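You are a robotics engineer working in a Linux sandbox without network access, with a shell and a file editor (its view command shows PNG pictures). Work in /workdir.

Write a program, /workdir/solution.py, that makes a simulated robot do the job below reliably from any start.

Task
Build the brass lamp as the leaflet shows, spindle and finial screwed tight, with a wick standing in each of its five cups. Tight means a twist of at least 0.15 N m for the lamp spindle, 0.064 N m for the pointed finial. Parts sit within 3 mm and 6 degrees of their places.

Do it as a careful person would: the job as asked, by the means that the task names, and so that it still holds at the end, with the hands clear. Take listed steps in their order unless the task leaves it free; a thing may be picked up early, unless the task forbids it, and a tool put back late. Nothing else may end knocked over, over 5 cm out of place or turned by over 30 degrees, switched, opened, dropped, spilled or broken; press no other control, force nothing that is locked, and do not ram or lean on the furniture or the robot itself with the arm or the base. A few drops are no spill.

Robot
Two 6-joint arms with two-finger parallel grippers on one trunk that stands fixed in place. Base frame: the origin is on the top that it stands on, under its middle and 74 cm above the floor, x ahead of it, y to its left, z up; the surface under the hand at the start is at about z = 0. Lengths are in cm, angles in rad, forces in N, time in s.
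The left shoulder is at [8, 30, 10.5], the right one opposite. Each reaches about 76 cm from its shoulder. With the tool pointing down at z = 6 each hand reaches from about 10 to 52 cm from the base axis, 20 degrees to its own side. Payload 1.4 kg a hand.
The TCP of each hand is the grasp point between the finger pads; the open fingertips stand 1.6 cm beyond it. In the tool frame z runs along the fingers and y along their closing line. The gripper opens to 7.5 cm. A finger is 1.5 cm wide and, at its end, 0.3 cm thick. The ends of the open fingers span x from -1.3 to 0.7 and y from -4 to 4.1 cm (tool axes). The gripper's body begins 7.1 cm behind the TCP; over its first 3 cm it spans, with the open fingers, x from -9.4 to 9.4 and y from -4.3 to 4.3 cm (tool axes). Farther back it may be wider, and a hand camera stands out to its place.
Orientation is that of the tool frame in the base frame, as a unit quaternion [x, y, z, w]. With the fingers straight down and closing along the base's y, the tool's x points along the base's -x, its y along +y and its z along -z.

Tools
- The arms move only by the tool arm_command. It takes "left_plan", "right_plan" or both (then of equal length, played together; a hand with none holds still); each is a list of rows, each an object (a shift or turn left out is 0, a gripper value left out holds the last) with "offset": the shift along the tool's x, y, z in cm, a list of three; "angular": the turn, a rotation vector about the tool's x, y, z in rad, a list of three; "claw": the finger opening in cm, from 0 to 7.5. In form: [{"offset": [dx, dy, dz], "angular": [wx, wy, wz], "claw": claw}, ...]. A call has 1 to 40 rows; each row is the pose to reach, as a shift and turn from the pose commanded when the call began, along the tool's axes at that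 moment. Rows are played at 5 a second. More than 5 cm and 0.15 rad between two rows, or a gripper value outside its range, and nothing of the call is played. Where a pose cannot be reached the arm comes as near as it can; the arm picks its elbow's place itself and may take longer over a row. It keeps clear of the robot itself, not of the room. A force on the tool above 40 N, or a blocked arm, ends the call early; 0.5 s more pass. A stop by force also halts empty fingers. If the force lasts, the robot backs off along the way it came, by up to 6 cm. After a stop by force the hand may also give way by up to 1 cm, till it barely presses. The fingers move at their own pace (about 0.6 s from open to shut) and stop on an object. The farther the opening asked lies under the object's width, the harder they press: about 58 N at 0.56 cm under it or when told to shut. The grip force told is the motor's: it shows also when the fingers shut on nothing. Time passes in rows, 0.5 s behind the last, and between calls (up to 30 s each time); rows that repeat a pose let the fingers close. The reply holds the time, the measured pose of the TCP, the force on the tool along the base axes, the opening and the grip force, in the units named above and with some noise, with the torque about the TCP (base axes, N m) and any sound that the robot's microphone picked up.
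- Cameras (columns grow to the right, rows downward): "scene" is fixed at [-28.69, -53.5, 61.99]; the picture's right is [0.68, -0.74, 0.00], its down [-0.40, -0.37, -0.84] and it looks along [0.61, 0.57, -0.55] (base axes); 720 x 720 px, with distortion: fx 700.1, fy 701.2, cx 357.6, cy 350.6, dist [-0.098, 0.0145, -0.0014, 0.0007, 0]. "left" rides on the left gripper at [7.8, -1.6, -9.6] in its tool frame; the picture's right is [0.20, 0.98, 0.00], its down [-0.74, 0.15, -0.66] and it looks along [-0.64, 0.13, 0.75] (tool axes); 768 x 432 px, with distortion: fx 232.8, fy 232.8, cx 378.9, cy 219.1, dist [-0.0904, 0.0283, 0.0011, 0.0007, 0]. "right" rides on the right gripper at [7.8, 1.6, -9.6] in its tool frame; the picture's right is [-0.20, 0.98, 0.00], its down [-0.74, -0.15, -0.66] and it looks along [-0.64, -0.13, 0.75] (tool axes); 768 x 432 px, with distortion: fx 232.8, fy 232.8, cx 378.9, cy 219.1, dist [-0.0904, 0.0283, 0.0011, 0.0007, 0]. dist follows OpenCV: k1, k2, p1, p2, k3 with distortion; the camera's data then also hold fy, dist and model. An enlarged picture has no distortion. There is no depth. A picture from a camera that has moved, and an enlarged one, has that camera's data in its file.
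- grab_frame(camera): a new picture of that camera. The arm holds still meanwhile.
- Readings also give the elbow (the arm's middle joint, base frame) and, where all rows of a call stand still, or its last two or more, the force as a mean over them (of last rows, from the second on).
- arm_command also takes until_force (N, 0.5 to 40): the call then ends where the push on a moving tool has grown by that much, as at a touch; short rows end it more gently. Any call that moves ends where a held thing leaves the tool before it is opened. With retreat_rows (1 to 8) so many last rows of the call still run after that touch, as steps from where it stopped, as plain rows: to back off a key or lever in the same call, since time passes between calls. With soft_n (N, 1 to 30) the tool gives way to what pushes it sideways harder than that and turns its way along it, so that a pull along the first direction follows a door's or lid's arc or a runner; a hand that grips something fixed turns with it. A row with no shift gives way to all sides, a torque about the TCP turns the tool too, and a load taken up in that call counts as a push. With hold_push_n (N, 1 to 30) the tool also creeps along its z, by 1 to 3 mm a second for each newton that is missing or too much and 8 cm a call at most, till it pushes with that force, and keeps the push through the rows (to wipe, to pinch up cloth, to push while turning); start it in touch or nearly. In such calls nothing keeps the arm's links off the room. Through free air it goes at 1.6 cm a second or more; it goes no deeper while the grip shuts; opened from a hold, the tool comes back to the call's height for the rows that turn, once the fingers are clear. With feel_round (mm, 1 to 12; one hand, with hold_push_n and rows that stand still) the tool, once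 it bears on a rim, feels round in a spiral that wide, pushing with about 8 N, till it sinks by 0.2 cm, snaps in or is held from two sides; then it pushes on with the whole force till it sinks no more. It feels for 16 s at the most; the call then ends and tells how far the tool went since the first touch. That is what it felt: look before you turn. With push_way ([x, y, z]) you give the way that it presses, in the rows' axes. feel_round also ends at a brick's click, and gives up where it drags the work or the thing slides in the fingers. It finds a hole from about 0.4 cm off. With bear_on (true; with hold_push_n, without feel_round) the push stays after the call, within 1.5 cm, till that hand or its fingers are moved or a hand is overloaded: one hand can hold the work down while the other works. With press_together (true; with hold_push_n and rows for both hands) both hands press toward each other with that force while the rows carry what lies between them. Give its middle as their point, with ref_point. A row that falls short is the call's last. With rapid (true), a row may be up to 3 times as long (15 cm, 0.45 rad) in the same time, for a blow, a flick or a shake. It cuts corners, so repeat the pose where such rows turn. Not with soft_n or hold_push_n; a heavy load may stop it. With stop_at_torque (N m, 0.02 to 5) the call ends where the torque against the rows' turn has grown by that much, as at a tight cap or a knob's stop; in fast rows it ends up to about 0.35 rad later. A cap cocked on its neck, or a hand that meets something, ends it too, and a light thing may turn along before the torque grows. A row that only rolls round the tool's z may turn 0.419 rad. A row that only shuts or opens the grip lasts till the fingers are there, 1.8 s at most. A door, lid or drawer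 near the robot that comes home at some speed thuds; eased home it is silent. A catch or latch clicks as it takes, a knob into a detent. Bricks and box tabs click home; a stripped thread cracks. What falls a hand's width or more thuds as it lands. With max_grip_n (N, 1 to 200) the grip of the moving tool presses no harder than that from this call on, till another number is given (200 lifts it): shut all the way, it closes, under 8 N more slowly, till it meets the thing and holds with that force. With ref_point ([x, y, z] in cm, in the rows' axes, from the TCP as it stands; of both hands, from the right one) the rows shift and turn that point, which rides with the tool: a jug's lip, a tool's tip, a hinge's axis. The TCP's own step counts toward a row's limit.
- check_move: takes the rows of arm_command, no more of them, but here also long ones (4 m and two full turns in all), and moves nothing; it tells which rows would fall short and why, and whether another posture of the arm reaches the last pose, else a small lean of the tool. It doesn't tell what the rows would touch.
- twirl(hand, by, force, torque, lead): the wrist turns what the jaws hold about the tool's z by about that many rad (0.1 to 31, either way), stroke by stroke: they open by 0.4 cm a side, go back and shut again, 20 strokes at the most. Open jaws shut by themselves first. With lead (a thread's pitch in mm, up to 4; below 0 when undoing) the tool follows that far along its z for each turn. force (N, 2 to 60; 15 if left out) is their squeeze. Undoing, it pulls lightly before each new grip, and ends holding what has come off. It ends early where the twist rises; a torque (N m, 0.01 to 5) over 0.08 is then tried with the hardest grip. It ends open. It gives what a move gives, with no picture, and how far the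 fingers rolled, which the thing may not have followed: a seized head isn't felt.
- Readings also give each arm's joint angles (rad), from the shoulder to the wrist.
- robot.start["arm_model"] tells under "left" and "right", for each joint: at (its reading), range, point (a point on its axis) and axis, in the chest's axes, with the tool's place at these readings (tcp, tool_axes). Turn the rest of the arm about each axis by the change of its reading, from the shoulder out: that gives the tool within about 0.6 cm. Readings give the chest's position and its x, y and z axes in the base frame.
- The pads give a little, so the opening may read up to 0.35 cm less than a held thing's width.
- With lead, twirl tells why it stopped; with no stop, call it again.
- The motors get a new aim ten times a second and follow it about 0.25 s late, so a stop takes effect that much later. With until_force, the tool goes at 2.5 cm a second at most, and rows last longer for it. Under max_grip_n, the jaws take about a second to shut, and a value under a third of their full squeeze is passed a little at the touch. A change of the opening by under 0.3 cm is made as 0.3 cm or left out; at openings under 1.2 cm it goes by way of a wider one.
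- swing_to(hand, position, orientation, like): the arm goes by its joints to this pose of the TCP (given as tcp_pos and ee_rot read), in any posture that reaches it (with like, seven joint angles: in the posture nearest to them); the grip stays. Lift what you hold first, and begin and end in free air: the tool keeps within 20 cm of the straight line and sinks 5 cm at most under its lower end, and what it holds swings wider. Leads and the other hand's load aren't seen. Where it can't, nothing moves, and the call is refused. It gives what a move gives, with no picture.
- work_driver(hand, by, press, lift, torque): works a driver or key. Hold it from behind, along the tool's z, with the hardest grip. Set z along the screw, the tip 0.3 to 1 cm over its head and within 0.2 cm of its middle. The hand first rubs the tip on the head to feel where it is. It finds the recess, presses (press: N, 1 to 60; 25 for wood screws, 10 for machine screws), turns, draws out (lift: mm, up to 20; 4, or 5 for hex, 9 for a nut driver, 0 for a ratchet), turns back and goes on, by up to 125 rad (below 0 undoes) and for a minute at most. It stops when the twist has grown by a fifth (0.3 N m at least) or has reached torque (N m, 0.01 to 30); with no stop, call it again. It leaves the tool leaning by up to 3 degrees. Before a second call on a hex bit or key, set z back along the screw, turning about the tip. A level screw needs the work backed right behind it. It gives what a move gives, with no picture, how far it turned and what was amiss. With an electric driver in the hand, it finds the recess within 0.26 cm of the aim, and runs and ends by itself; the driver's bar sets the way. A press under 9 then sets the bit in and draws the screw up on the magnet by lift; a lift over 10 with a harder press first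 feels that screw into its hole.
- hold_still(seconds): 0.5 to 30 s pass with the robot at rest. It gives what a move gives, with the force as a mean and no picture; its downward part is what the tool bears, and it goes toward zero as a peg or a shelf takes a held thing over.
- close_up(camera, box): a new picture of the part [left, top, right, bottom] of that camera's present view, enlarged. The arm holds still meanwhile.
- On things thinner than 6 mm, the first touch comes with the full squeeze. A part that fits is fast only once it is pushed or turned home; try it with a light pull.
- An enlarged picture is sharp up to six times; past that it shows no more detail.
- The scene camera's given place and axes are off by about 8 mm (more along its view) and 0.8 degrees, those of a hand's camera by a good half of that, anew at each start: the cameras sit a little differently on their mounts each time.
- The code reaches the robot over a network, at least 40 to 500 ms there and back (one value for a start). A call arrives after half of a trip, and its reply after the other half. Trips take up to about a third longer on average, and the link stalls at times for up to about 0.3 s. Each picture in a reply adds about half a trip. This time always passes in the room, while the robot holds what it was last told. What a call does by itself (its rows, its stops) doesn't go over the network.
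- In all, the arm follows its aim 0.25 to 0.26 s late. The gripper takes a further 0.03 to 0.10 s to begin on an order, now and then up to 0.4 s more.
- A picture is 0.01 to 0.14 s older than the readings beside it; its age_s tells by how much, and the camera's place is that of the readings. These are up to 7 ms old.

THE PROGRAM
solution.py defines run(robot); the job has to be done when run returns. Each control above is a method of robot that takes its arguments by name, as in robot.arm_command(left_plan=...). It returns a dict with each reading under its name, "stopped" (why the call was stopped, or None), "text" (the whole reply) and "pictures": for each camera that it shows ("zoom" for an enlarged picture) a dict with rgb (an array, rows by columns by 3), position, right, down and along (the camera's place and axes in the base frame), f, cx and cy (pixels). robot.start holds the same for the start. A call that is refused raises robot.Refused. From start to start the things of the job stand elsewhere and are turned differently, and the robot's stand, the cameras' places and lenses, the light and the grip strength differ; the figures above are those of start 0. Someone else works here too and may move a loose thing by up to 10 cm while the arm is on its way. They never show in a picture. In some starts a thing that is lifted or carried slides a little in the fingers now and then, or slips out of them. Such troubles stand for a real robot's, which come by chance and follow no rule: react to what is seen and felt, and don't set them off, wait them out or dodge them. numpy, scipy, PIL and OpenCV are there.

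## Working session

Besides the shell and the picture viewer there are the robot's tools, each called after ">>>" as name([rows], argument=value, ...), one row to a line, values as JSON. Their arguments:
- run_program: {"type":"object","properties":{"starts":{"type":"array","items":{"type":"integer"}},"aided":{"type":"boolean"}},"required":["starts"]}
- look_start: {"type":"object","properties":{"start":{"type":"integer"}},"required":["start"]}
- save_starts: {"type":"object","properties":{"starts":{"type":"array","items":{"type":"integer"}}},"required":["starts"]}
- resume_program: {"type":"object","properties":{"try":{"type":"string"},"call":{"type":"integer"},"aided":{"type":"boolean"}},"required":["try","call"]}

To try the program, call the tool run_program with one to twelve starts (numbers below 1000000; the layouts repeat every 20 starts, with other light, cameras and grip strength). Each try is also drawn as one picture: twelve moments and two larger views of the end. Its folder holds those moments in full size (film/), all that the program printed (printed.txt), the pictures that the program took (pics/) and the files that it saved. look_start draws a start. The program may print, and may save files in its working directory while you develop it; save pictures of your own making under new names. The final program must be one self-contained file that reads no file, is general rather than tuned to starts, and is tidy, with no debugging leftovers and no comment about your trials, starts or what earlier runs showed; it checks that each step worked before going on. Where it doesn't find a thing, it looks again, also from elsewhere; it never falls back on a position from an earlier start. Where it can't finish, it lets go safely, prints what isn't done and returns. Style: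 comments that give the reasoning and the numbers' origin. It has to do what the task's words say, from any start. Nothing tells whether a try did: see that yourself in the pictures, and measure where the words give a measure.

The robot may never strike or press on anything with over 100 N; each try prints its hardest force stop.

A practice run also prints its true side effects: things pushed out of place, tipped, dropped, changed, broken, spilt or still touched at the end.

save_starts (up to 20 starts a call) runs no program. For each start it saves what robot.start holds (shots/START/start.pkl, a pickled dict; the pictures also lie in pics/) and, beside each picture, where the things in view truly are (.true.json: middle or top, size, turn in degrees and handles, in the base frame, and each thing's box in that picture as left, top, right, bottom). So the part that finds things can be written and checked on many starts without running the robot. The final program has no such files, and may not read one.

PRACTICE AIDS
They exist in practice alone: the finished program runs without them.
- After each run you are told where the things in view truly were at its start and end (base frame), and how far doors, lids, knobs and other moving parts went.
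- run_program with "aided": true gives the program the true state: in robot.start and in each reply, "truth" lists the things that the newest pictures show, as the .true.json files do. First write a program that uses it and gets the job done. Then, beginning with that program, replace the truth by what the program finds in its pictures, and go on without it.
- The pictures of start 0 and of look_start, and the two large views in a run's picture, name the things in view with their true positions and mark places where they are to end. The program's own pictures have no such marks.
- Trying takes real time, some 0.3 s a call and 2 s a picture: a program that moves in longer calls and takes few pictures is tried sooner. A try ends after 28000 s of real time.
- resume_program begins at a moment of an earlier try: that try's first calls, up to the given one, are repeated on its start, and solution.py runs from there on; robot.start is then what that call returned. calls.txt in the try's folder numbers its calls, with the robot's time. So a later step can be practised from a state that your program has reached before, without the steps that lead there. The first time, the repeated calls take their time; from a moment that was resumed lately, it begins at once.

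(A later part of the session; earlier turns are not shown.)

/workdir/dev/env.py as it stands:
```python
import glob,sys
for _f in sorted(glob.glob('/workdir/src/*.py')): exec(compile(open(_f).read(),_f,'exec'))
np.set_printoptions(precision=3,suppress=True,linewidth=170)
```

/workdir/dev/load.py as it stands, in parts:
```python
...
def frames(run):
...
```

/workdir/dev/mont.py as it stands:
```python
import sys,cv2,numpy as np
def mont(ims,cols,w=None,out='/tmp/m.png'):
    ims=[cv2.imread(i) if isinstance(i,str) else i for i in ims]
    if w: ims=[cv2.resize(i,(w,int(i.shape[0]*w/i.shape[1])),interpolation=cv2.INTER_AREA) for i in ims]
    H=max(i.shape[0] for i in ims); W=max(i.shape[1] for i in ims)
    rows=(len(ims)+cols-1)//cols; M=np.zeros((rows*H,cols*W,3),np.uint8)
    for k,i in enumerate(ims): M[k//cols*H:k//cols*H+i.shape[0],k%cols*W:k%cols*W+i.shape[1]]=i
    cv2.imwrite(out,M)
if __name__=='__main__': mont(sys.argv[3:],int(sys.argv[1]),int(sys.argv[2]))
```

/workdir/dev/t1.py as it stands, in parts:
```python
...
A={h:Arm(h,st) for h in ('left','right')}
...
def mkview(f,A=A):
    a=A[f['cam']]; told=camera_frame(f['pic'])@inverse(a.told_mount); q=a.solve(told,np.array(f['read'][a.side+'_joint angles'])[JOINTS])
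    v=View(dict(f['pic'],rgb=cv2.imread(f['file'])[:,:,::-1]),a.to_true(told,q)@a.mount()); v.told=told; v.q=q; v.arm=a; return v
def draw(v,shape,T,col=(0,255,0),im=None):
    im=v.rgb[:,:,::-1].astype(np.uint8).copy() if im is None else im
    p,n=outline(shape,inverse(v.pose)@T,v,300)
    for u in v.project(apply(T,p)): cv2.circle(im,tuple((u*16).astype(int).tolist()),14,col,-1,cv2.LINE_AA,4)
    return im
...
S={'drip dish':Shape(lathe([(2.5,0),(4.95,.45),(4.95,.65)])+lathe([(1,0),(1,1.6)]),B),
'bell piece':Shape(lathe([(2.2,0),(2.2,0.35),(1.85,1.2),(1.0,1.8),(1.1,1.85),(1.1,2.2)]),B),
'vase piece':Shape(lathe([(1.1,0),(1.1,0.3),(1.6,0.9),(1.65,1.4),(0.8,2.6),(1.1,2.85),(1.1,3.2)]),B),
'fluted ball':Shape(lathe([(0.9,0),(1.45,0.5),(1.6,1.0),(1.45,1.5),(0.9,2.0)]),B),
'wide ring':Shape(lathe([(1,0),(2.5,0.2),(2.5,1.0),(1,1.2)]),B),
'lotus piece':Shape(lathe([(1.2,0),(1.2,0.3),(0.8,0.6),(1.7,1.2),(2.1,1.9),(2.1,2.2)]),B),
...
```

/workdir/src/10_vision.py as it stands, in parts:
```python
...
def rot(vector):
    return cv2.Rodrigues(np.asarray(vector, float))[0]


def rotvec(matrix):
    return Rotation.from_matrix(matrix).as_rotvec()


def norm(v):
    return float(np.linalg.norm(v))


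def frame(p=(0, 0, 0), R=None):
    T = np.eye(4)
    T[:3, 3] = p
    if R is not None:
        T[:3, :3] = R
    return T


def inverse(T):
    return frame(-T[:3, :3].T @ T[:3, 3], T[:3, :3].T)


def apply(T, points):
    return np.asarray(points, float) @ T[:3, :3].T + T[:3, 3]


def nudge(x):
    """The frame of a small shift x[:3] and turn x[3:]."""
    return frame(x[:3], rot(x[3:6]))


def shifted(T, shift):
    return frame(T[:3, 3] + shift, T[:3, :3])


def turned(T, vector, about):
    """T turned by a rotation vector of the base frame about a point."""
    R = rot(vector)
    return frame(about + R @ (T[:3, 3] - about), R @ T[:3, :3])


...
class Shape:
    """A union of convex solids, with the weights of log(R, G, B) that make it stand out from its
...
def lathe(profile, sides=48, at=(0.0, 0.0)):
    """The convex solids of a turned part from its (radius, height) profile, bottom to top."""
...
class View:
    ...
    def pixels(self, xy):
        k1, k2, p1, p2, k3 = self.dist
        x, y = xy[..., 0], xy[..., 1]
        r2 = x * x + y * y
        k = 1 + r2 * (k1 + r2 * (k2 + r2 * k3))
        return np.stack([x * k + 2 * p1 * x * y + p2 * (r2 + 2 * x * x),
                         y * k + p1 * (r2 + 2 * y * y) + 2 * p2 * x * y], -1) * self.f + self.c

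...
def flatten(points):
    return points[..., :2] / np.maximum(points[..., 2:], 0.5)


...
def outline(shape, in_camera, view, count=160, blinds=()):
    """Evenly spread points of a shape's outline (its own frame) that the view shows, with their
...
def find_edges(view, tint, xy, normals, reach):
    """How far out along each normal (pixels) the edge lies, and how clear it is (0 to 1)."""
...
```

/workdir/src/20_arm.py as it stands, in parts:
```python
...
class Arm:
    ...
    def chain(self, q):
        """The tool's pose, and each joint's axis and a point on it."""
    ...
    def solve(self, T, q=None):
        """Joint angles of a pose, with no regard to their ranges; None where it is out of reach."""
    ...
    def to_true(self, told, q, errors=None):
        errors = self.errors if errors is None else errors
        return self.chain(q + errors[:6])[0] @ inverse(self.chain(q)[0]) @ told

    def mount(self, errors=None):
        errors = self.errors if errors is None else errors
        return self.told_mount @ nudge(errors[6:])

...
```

View /tmp/m.png

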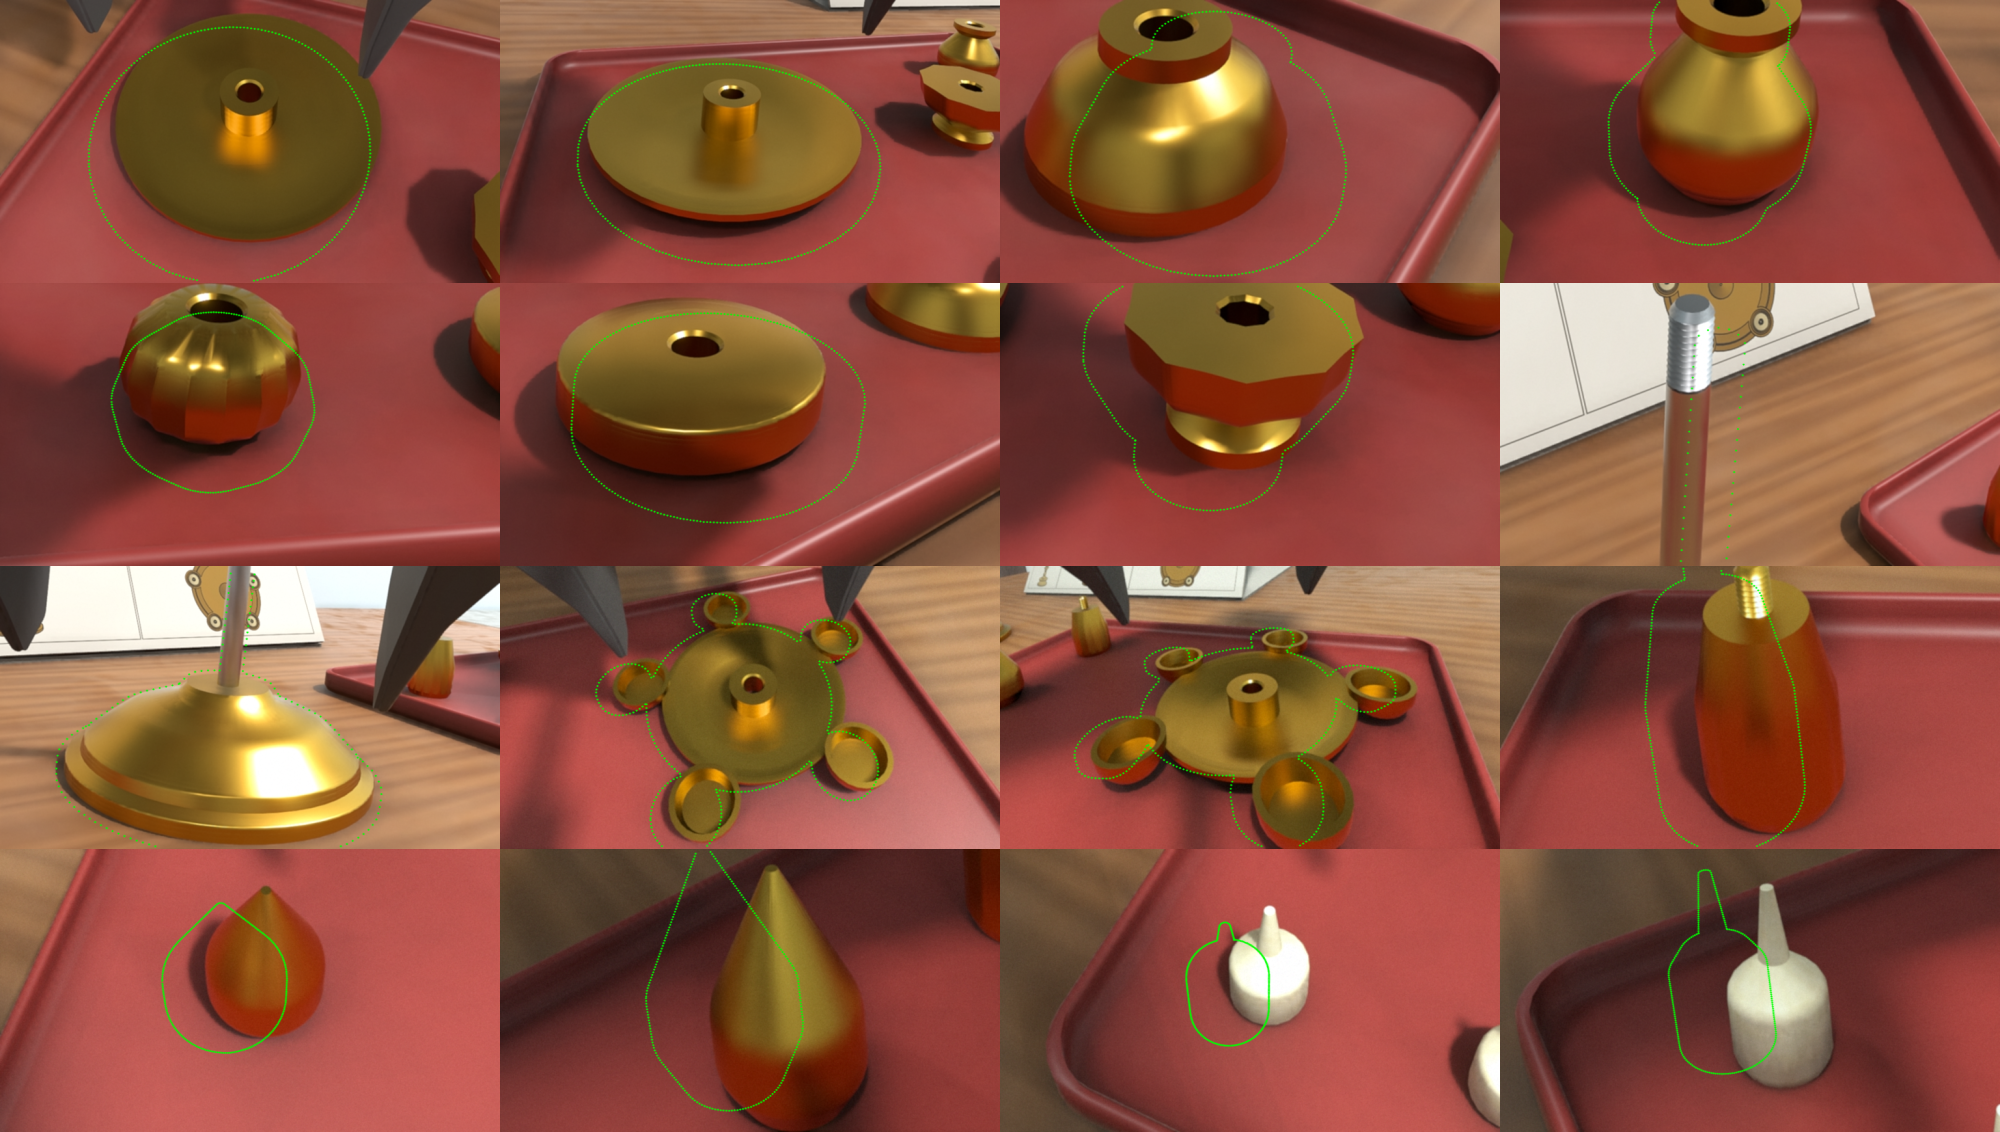

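```bash
cd /workdir/src; cat >> 10_vision.py <<'E'


def best_shift(view, shape, in_camera, reach, blinds=()):
    """The turn of the line of sight, up to reach (rad), that lays the outline best on the
    picture's edges. Gives the moved pose and the mean strength of those edges."""
    points, normals = outline(shape, in_camera, view, 120, blinds)
    if len(points) < 8:
        return in_camera, 0.0
    xy = flatten(apply(in_camera, points))
    step = max(reach / 16, 1 / view.f[0])
    grid = np.arange(-reach, reach + step / 2, step)
    shifts = np.stack(np.meshgrid(grid, grid), -1).reshape(-1, 2)
    logs = np.log(cv2.GaussianBlur(view.rgb, (0, 0), 0.6 * step * view.f[0]) + 12)
    moved = xy + shifts[:, None]
    inner, outer = (view.pixels(moved + side * step * normals).astype(np.float32) for side in (-1, 1))
    drop = (cv2.remap(logs, inner[..., 0], inner[..., 1], cv2.INTER_LINEAR, borderMode=cv2.BORDER_REPLICATE)
            - cv2.remap(logs, outer[..., 0], outer[..., 1], cv2.INTER_LINEAR, borderMode=cv2.BORDER_REPLICATE))
    strength = np.linalg.norm(drop, axis=2) * 0.7 if shape.tint is None else drop @ shape.tint
    score = np.tanh(strength / 0.25).mean(1)
    best = int(np.argmax(score - 0.05 * (shifts ** 2).sum(1) / reach ** 2))
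    middle = apply(in_camera, points).mean(0)
    return shifted(in_camera, np.r_[shifts[best], 0] * middle[2]), float(score[best])


class Fit:
    """Moves parameters x until the outlines of shapes lie on the edges in pictures.

    sights: (view, shape) pairs; poses(x): each shape's pose in its camera's frame; spread: how far
    each parameter is expected to lie from prior; reaches: the search width of each round, in pixels.
    Afterwards support tells for each sight which share of its outline has a clear edge close by."""

    def __init__(self, sights, poses, prior, spread, reaches=(12, 8, 5, 3, 3), x=None, blinds=None, count=160):
        prior, spread = np.array(prior, float), np.array(spread, float)
        x = prior.copy() if x is None else np.array(x, float)
        for reach in reaches:
            now = np.array(poses(x))
            moved = np.array([poses(x + step) for step in np.eye(len(x)) * 1e-5])
            rates = (moved - now)[:, :, :3] / 1e-5
            rows, misses, weights, owners = [], [], [], []
            for k, (view, shape) in enumerate(sights):
                points, normals = outline(shape, now[k], view, count, blinds(x, k) if blinds else ())
                if not len(points):
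                    continue
                seen = apply(now[k], points)
                xy = flatten(seen)
                miss, weight = find_edges(view, shape.tint, xy, normals, reach)
                slope = np.c_[normals, -(normals * xy).sum(1)] * view.f[0] / seen[:, 2:]
                rows.append(np.einsum("ni,pij,nj->np", slope, rates[:, k], np.c_[points, np.ones(len(points))], optimize=True))
                misses.append(miss)
                weights.append(weight)
                owners.append(np.full(len(miss), k))
            if not rows:
                rows, misses, weights, owners = [np.zeros((0, len(x)))], [np.zeros(0)], [np.zeros(0)], [np.zeros(0, int)]
            J, miss, weight, owner = np.vstack(rows), np.hstack(misses), np.hstack(weights), np.hstack(owners)
            step = np.zeros(len(x))
            for width in (1.0, 0.6, 0.4, 0.3):
                scale = max(width * reach, 1.0)
                # Neighbouring points err together, so each counts as if it were good to 2 pixels only.
                w = weight / (1 + ((miss - J @ step) / scale) ** 2) ** 2 / max(2.0, scale) ** 2
                H = (J.T * w) @ J + np.diag(spread ** -2.0)
                step = np.linalg.solve(H, (J.T * w) @ miss + (prior - x) / spread ** 2)
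            x = x + step
        left = miss - J @ step
        good = weight * (np.abs(left) < 2.0)
        self.x, self.covariance = x, np.linalg.inv(H)
        self.sigma = np.sqrt(np.diag(self.covariance))
        self.points = np.bincount(owner, minlength=len(sights))
        self.support = np.bincount(owner, good, len(sights)) / np.maximum(self.points, 1)
        self.miss = float(np.sqrt((good * left ** 2).sum() / max(good.sum(), 1e-9)))
E
cd ../dev; cat >> t1.py <<'E'
def tray_shape(rings,rc):
    P=[]
    for ins,z in rings:
        for k,(sx,sy) in enumerate([(1,1),(-1,1),(-1,-1),(1,-1)]):
            a=np.linspace(0,np.pi/2,7)+k*np.pi/2
            P.append(np.c_[sx*(13.5-rc)+(rc-ins)*np.cos(a),sy*(11-rc)+(rc-ins)*np.sin(a),np.full(7,z)])
    return Shape([np.vstack(P)],(0.6,-1.2,0.6))
S['red tray']=tray_shape([(.35,0),(0,.9),(.08,1.1),(.25,1.2)],1.6)
def finger(gap):
    P=[]
    for z,x0,x1,t in ((1.6,-.8,.6,.3),(0,-1.6,.8,.8),(-3,-3.6,.9,1.6),(-5,-6,1,2.3),(-7,-9.4,1,3.4)):
        P.append(np.array([[x,gap/2+y,z] for x in (x0,x1) for y in (0,t)]))
    sol=[np.vstack(P[i:i+2]) for i in range(4)]
    return sol+[s*[1,-1,1] for s in sol]
def blind(v,gap,grow=0.3):
    Mi=inverse(v.arm.mount()); v.blinds=[apply(Mi,s+grow*np.sign(s-s.mean(0))) for s in finger(gap)]+[apply(Mi,np.array([[x,y,z] for x in(-9,.5) for y in (-7,7) for z in (-6.3,-10)]))]
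E
cat > t2.py <<'E'
__name__='x'
exec(open('/workdir/dev/t1.py').read())
from scipy.optimize import least_squares
F=load.frames('006_start3')
names=['drip dish']*3+['bell piece']*3+['vase piece']*3+['fluted ball']*2+['wide ring']*2+['lotus piece']*3+['lamp foot']*5+['five-cup oil dish']*3+['lamp spindle']*3+['pointed finial']*3+['ghee wick']*3
def TT(t): return frame(np.r_[t['centre'][:2],t['foot_top_z'][0]],rot([0,0,np.radians(t['yaw'])]) if 'tray' in t['name'] else None)
obs=[]
for k,(f,n) in enumerate(zip(F,names)):
    if n=='lamp foot': continue
    t=[t for t in f['truth'] if t['name']==n][0]; v=mkview(f); blind(v,7.5)
    C,sc=best_shift(v,S[n],inverse(v.pose)@TT(t),0.1)
    ft=Fit([(v,S[n])],lambda x:[shifted(C,x)],[0,0,0],[1,1,1],(20,12,8,6))
    c=shifted(C,ft.x); print(k,n,round(sc,2),ft.x,ft.support,round(ft.miss,2))
    obs.append((v,apply(c,[0,0,S[n].height/2]),apply(TT(t),[0,0,S[n].height/2])))
for h in A:
    a=A[h]; e0=a.errors.copy()
    def r(e):
        out=[]
        for v,c,w in obs:
            if v.arm is a:
                p=apply(inverse(a.to_true(v.told,v.q,e)@a.mount(e)),w); out+=list((flatten(p)-flatten(c))*c[2]/0.04)+[(p[2]-c[2])/0.4]
        return np.r_[out,e/np.array([.04]*6+[.4]*3+[.01]*3)]
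    s=least_squares(r,e0,loss='soft_l1'); a.errors=s.x; print(h,np.degrees(s.x[:6]),s.x[6:9],np.degrees(s.x[9:]),np.abs(s.fun[:-12]).mean())
F5=[f for f in load.frames('005_start3') if not f['zoom']]
trays={'left':dict(name='red tray',centre=[30.1,27.7,0],foot_top_z=[0],yaw=-88),'right':dict(name='red tray',centre=[31.6,-24.8,0],foot_top_z=[0],yaw=-86)}
ims=[]
for f in F5[::12]:
    v=mkview(f); blind(v,7.5); im=None
    for t in list(trays.values())+[t for t in f['truth'] if t['name'] in S and 'tray' not in t['name']]: im=draw(v,S[t['name']],TT(t),im=im)
    ims.append(im[:300][::-1,::-1])
mont(ims,2)
pickle.dump({h:A[h].errors for h in A},open('/tmp/err3.pkl','wb'))
E
python3 t2.py
```

```text
[[ 0.204 -0.738 -0.643  7.737]
 [ 0.979  0.154  0.134 -1.602]
 [ 0.    -0.656  0.754 -9.755]
 [ 0.     0.     0.     1.   ]]
[[-0.202 -0.739 -0.643  7.784]
 [ 0.979 -0.152 -0.133  1.648]
 [ 0.    -0.657  0.754 -9.677]
 [ 0.     0.     0.     1.   ]]
0 drip dish 0.44 [-0.112  0.207  1.081] [0.879] 0.92
1 drip dish 0.38 [-0.173 -0.148  1.302] [0.795] 1.03
2 drip dish 0.37 [ 0.267 -0.109  1.447] [0.828] 0.99
3 bell piece 0.49 [ 0.109 -0.52   1.097] [0.929] 0.79
4 bell piece 0.38 [ 0.115 -0.439  1.293] [0.987] 0.7
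5 bell piece 0.54 [-0.03  -0.487  0.806] [0.853] 0.91
6 vase piece 0.62 [ 0.058 -0.451  1.352] [0.734] 0.95
7 vase piece 0.61 [ 0.103 -0.33   0.663] [0.334] 1.05
8 vase piece 0.65 [ 0.191 -0.783  1.427] [0.386] 0.99
9 fluted ball 0.57 [-0.006 -0.205  1.206] [0.683] 1.03
10 fluted ball 0.43 [-0.082 -0.61   1.328] [0.649] 0.97
11 wide ring 0.57 [ 0.083 -0.558  1.246] [0.912] 0.92
12 wide ring 0.4 [ 0.329 -0.218  1.412] [0.692] 1.21
13 lotus piece 0.54 [ 0.057 -0.656  2.071] [0.404] 1.2
14 lotus piece 0.56 [ 0.152 -0.903  1.637] [0.589] 0.96
15 lotus piece 0.61 [ 0.267 -0.823  1.508] [0.556] 0.84
21 five-cup oil dish 0.72 [ 0.036 -0.206  0.326] [0.656] 0.82
22 five-cup oil dish 0.66 [-0.05  -0.158  0.376] [0.567] 1.04
23 five-cup oil dish 0.6 [-0.094  0.048 -0.185] [0.629] 1.02
24 lamp spindle 0.69 [-0.115 -0.43   1.421] [0.834] 1.04
25 lamp spindle 0.66 [-0.104 -0.39   1.155] [0.712] 0.96
26 lamp spindle 0.88 [-0.021 -0.177  0.118] [0.719] 1.03
27 pointed finial 0.92 [-0.054 -0.081  0.225] [0.77] 0.95
28 pointed finial 0.91 [-0.06  -0.181  0.337] [0.71] 0.68
29 pointed finial 0.95 [-0.026 -0.103  0.122] [0.624] 0.95
30 ghee wick 0.91 [ 0.016 -0.311  1.145] [0.793] 1.14
31 ghee wick 0.85 [-0.072 -0.375  0.641] [0.663] 0.78
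32 ghee wick 0.97 [-0.022 -0.086  0.107] [0.588] 0.82
left [ 0.661 -0.726 -0.253 -0.751 -0.592 -1.839] [ 0.024 -0.446  0.221] [ 1.044 -1.64  -0.469] 3.269454499426893
right [ 0.026  0.172 -0.483 -0.448  0.753 -2.783] [-0.212 -0.59   0.299] [0.117 0.297 0.201] 1.2391369826929342
```

View /tmp/m.png

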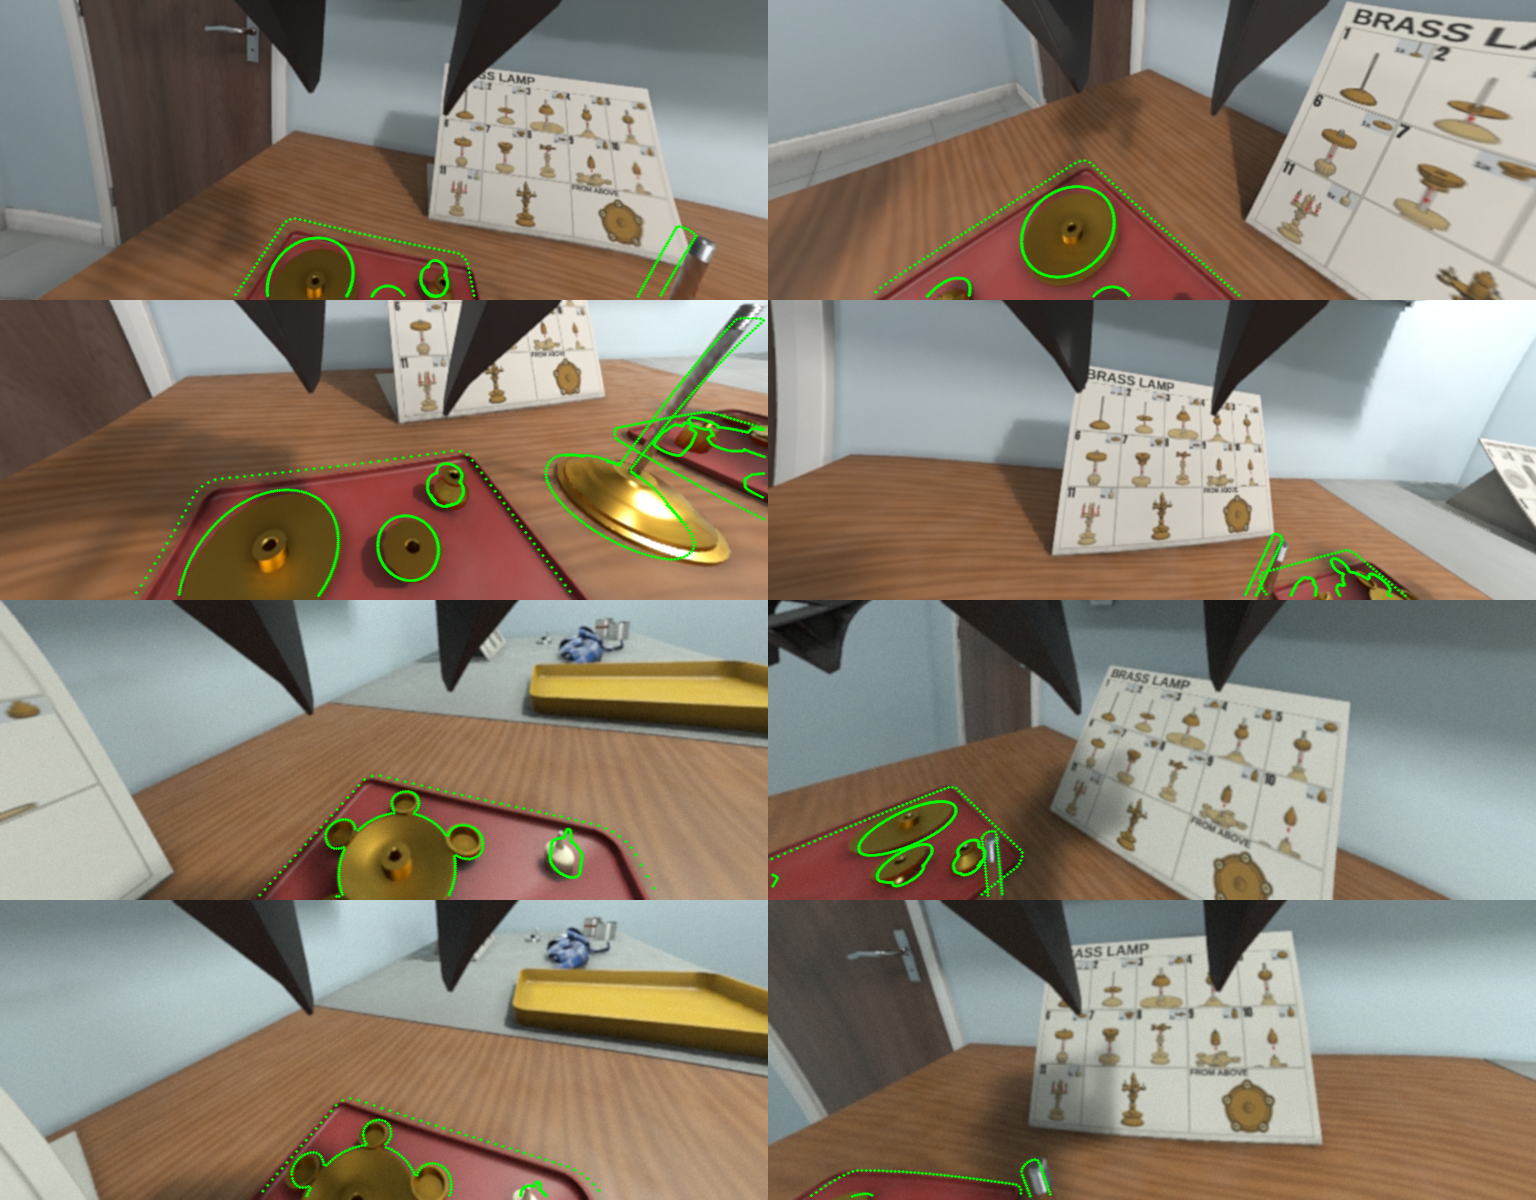

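```bash
cd /workdir/dev; cat > t3.py <<'E'
__name__='x'
exec(open('/workdir/dev/t1.py').read())
F,X=pickle.load(open('/tmp/ba_005_start3.pkl','rb'))
def TT(t): return frame(np.r_[t['centre'][:2],t['foot_top_z'][0]],rot([0,0,np.radians(t['yaw'])]) if 'tray' in t['name'] else None)
things={}
for f in F:
    for t in f['truth']:
        if t['name'] in S: things[(t['name'],tuple(t['centre']))]=t
print([k for k in things if 'tray' in k[0]])
S['lamp foot']=Shape(S['lamp foot'].solids[:-1],(0,1,-1))
S['rod']=Shape(lathe([(.4,16.8),(.4,18.3),(.3,18.4)]),(-1,0,1))
T=list(things.values()); T.append(dict([t for t in T if t['name']=='lamp foot'][0],name='rod'))
F=[f for f in F if f['n']>120]
V=[]
for f in F:
    v=mkview(f); blind(v,7.5); v.sfm=frame(f['tt'],f['Rt']); V.append(v)
def cam(x,v):
    G=nudge(x); P=v.sfm.copy(); P[:3,3]=(P[:3,3]-[30,0,10])*(1+x[6]); P=G@P; P[:3,3]+=[30,0,10]; return P
x=np.zeros(7)
for reaches in ((14,10,8,6),(5,3,3)):
  sights=[]
  for v in V:
    for t in T:
        C=inverse(cam(x,v))@TT(t)
        if (C[2,3]>5 or 'tray' in t['name']) and norm(C[:3,3])<45 and len(outline(S[t['name']],C,v,60)[0])>12: sights.append((v,S[t['name']],TT(t),t['name']))
  def poses(x):
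    c={id(v):inverse(cam(x,v)) for v in V}; return [c[id(s[0])]@s[2] for s in sights]
  ft=Fit([s[:2] for s in sights],poses,np.zeros(7),[1,1,1,.03,.03,.03,.02],reaches,x=x,count=60); x=ft.x
  print(x,ft.sigma,ft.miss,{n:np.mean([u for u,s in zip(ft.support,sights) if s[3]==n]).round(2) for n in S})
ims=[]
for v in V[::8]:
    v.pose=cam(x,v); im=None
    for t in T: im=draw(v,S[t['name']],TT(t),im=im)
    ims.append(im[:260][::-1,::-1])
mont(ims[:6],2)
F,X=pickle.load(open('/tmp/ba_005_start3.pkl','rb')); out=[]
for f in F:
    v=mkview(f); v.sfm=frame(f['tt'],f['Rt']); out.append(dict(cam=f['cam'],true=cam(x,v),told=v.told,q=v.q,n=f['n'],H=f['H']))
pickle.dump(out,open('/tmp/true5.pkl','wb'))
E
time python3 t3.py
cat > t4.py <<'E'
__name__='x'
exec(open('/workdir/dev/t1.py').read())
from scipy.optimize import least_squares
D=[d for d in pickle.load(open('/tmp/true5.pkl','rb')) if d['n']>60]
for d in D:
    w,v=np.linalg.eigh(np.linalg.inv(np.linalg.inv(d['H'])+np.diag([1e-6]*3+[1e-3]*3)));d['W']=(v*np.sqrt(w)).T
    T,Ax,P=A[d['cam']].chain(d['q']); com=[(P[1]+P[2])/2,(P[2]+P[3])/2,P[4],P[5],T[:3,3]-T[:3,2]*10+T[:3,0]*-4]; ms=[1.4,1.0,.45,.4,.6]
    d['tau']=np.array([0]+[sum(Ax[j]@np.cross(com[k]-P[j],[0,0,-9.8*ms[k]])/100 for k in range(j-1,5)) for j in range(1,6)])
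for h,a in A.items():
  for use in ('','t','tr','c','tc','trc'):
    def res(x,raw=False):
        out=[]
        for d in D:
            if d['cam']!=h: continue
            e=x[:12].copy(); e[1:6]+=x[18:23]*d['tau'][1:]*('c' in use)
            P=a.to_true(d['told'],d['q'],e)@a.mount(e)
            P=shifted(turned(P,x[15:18]*('r' in use),np.r_[a.base,0]),x[12:15]*('t' in use))
            r=np.r_[rotvec(d['true'][:3,:3]@P[:3,:3].T),d['true'][:3,3]-P[:3,3]]; out.append(r if raw else d['W']@r)
        return np.array(out) if raw else np.r_[np.ravel(out),x/np.array([.05]*6+[.5]*3+[.01]*3+[1]*3+[.02]*3+[.01]*5)]
    s=least_squares(res,np.zeros(23),loss='soft_l1',f_scale=2,max_nfev=20); e=res(s.x,True); x=s.x
    print(h,use,'cost',round(s.cost),'mad',np.degrees(np.median(abs(e[:,:3]),0))*1.48,np.median(abs(e[:,3:]),0)*1.48)
    print('    off',np.degrees(x[:6]),'mount',x[6:9],np.degrees(x[9:12]),'base',x[12:15],np.degrees(x[15:18]),'comp',np.degrees(x[18:]))
E
python3 t4.py | tail -24
```

```text
[[ 0.204 -0.738 -0.643  7.737]
 [ 0.979  0.154  0.134 -1.602]
 [ 0.    -0.656  0.754 -9.755]
 [ 0.     0.     0.     1.   ]]
[[-0.202 -0.739 -0.643  7.784]
 [ 0.979 -0.152 -0.133  1.648]
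 [ 0.    -0.657  0.754 -9.677]
 [ 0.     0.     0.     1.   ]]
[('red tray', (30.1, 27.7, 0.6)), ('red tray', (31.6, -24.8, 0.6))]
[ 0.382 -0.506 -0.322 -0.005 -0.046  0.007 -0.001] [0.004 0.004 0.006 0.    0.    0.    0.   ] 0.9238423037818441 {'drip dish': np.float64(0.68), 'bell piece': np.float64(0.96), 'vase piece': np.float64(0.94), 'fluted ball': np.float64(0.83), 'wide ring': np.float64(0.87), 'lotus piece': np.float64(0.89), 'lamp foot': np.float64(0.65), 'five-cup oil dish': np.float64(0.61), 'lamp spindle': np.float64(0.79), 'pointed finial': np.float64(0.94), 'ghee wick': np.float64(0.64), 'red tray': np.float64(0.94), 'rod': np.float64(0.69)}
[ 0.378 -0.504 -0.31  -0.005 -0.046  0.007 -0.001] [0.004 0.005 0.007 0.    0.    0.    0.   ] 0.907948254580557 {'drip dish': np.float64(0.66), 'bell piece': np.float64(0.98), 'vase piece': np.float64(0.96), 'fluted ball': np.float64(0.91), 'wide ring': np.float64(0.91), 'lotus piece': np.float64(0.94), 'lamp foot': np.float64(0.72), 'five-cup oil dish': np.float64(0.67), 'lamp spindle': np.float64(0.82), 'pointed finial': np.float64(0.98), 'ghee wick': np.float64(0.67), 'red tray': np.float64(0.94), 'rod': np.float64(0.73)}
left  cost 1195 mad [0.316 0.243 0.39 ] [0.481 0.354 0.248]
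    off [ 0.746 -2.087  1.854 -3.053 -0.314 -2.343] mount [-0.568 -0.541 -0.198] [-0.424  0.329  0.683] base [0. 0. 0.] [0. 0. 0.] comp [0. 0. 0. 0. 0.]
left t cost 409 mad [0.322 0.186 0.173] [0.09  0.137 0.088]
    off [-0.131  0.046 -0.578 -2.996 -0.293 -3.022] mount [-0.651 -0.297  0.177] [-0.172  0.236  0.509] base [-1.686 -0.331 -0.365] [0. 0. 0.] comp [0. 0. 0. 0. 0.]
left tr cost 182 mad [0.138 0.14  0.21 ] [0.053 0.083 0.093]
    off [-0.155  0.881 -0.301 -3.143 -0.5   -2.813] mount [-0.657 -0.248  0.164] [-0.024  0.179  0.546] base [-1.383 -0.209 -0.482] [ 0.173 -1.229  0.025] comp [0. 0. 0. 0. 0.]
left c cost 995 mad [0.254 0.458 0.402] [0.511 0.335 0.203]
    off [ 0.627 -3.545  5.504 -4.147 -0.382 -2.432] mount [-0.698 -0.048 -0.092] [-0.299  0.34   0.732] base [-0. -0.  0.] [0. 0. 0.] comp [ 0.166 -0.374  0.168  1.007  0.127]
left tc cost 377 mad [0.366 0.196 0.158] [0.106 0.118 0.102]
    off [-0.161 -0.402  1.124 -3.9   -0.291 -2.995] mount [-0.681 -0.526  0.381] [-0.255  0.181  0.56 ] base [-1.702 -0.297  0.09 ] [-0. -0.  0.] comp [ 0.028 -0.183  0.669  0.977  0.078]
left trc cost 145 mad [0.1   0.138 0.138] [0.056 0.05  0.102]
    off [-0.169  0.387 -0.306 -3.329 -0.559 -2.802] mount [-0.685 -0.461  0.389] [-0.184  0.174  0.549] base [-1.327 -0.168 -0.186] [ 0.202 -1.282  0.027] comp [0.044 0.074 0.331 1.542 0.098]
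right  cost 386 mad [0.327 0.32  0.421] [0.345 0.343 0.099]
    off [ 1.575 -0.412  0.884 -1.896  2.211 -2.285] mount [-0.482 -0.169  0.184] [ 0.314 -0.167 -0.095] base [0. 0. 0.] [0. 0. 0.] comp [0. 0. 0. 0. 0.]
right t cost 221 mad [0.184 0.285 0.154] [0.065 0.107 0.165]
    off [ 0.766  0.468 -0.672 -1.318  2.304 -2.846] mount [-0.424 -0.311  0.462] [0.498 0.005 0.015] base [-0.812  0.361 -0.046] [0. 0. 0.] comp [0. 0. 0. 0. 0.]
right tr cost 130 mad [0.119 0.136 0.142] [0.05  0.087 0.086]
    off [ 0.678  0.946 -0.308 -1.503  2.124 -2.726] mount [-0.425 -0.323  0.452] [ 0.625 -0.04  -0.019] base [-0.523  0.3   -0.133] [-0.011 -0.931  0.108] comp [0. 0. 0. 0. 0.]
right c cost 310 mad [0.217 0.271 0.396] [0.271 0.222 0.089]
    off [ 1.541 -1.371  2.54  -2.853  2.218 -2.315] mount [-0.359  0.141  0.167] [ 0.507 -0.237 -0.187] base [-0.  0.  0.] [-0. -0. -0.] comp [ 0.1   -0.105  0.252 -0.177 -0.182]
right tc cost 198 mad [0.227 0.307 0.127] [0.093 0.089 0.185]
    off [ 0.855 -0.169  0.867 -2.167  2.227 -2.79 ] mount [-0.388 -0.392  0.581] [ 0.463 -0.092 -0.073] base [-0.708  0.306  0.29 ] [ 0.  0. -0.] comp [ 0.043 -0.12   0.521  0.562 -0.126]
right trc cost 109 mad [0.093 0.125 0.11 ] [0.049 0.089 0.083]
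    off [ 0.72   0.422 -0.696 -1.578  2.087 -2.68 ] mount [-0.395 -0.498  0.641] [ 0.513 -0.072 -0.055] base [-0.447  0.274  0.093] [ 0.01  -0.949  0.114] comp [0.046 0.128 0.241 1.088 0.024]
real	0m6.447s
user	0m7.067s
sys	0m0.539s
```

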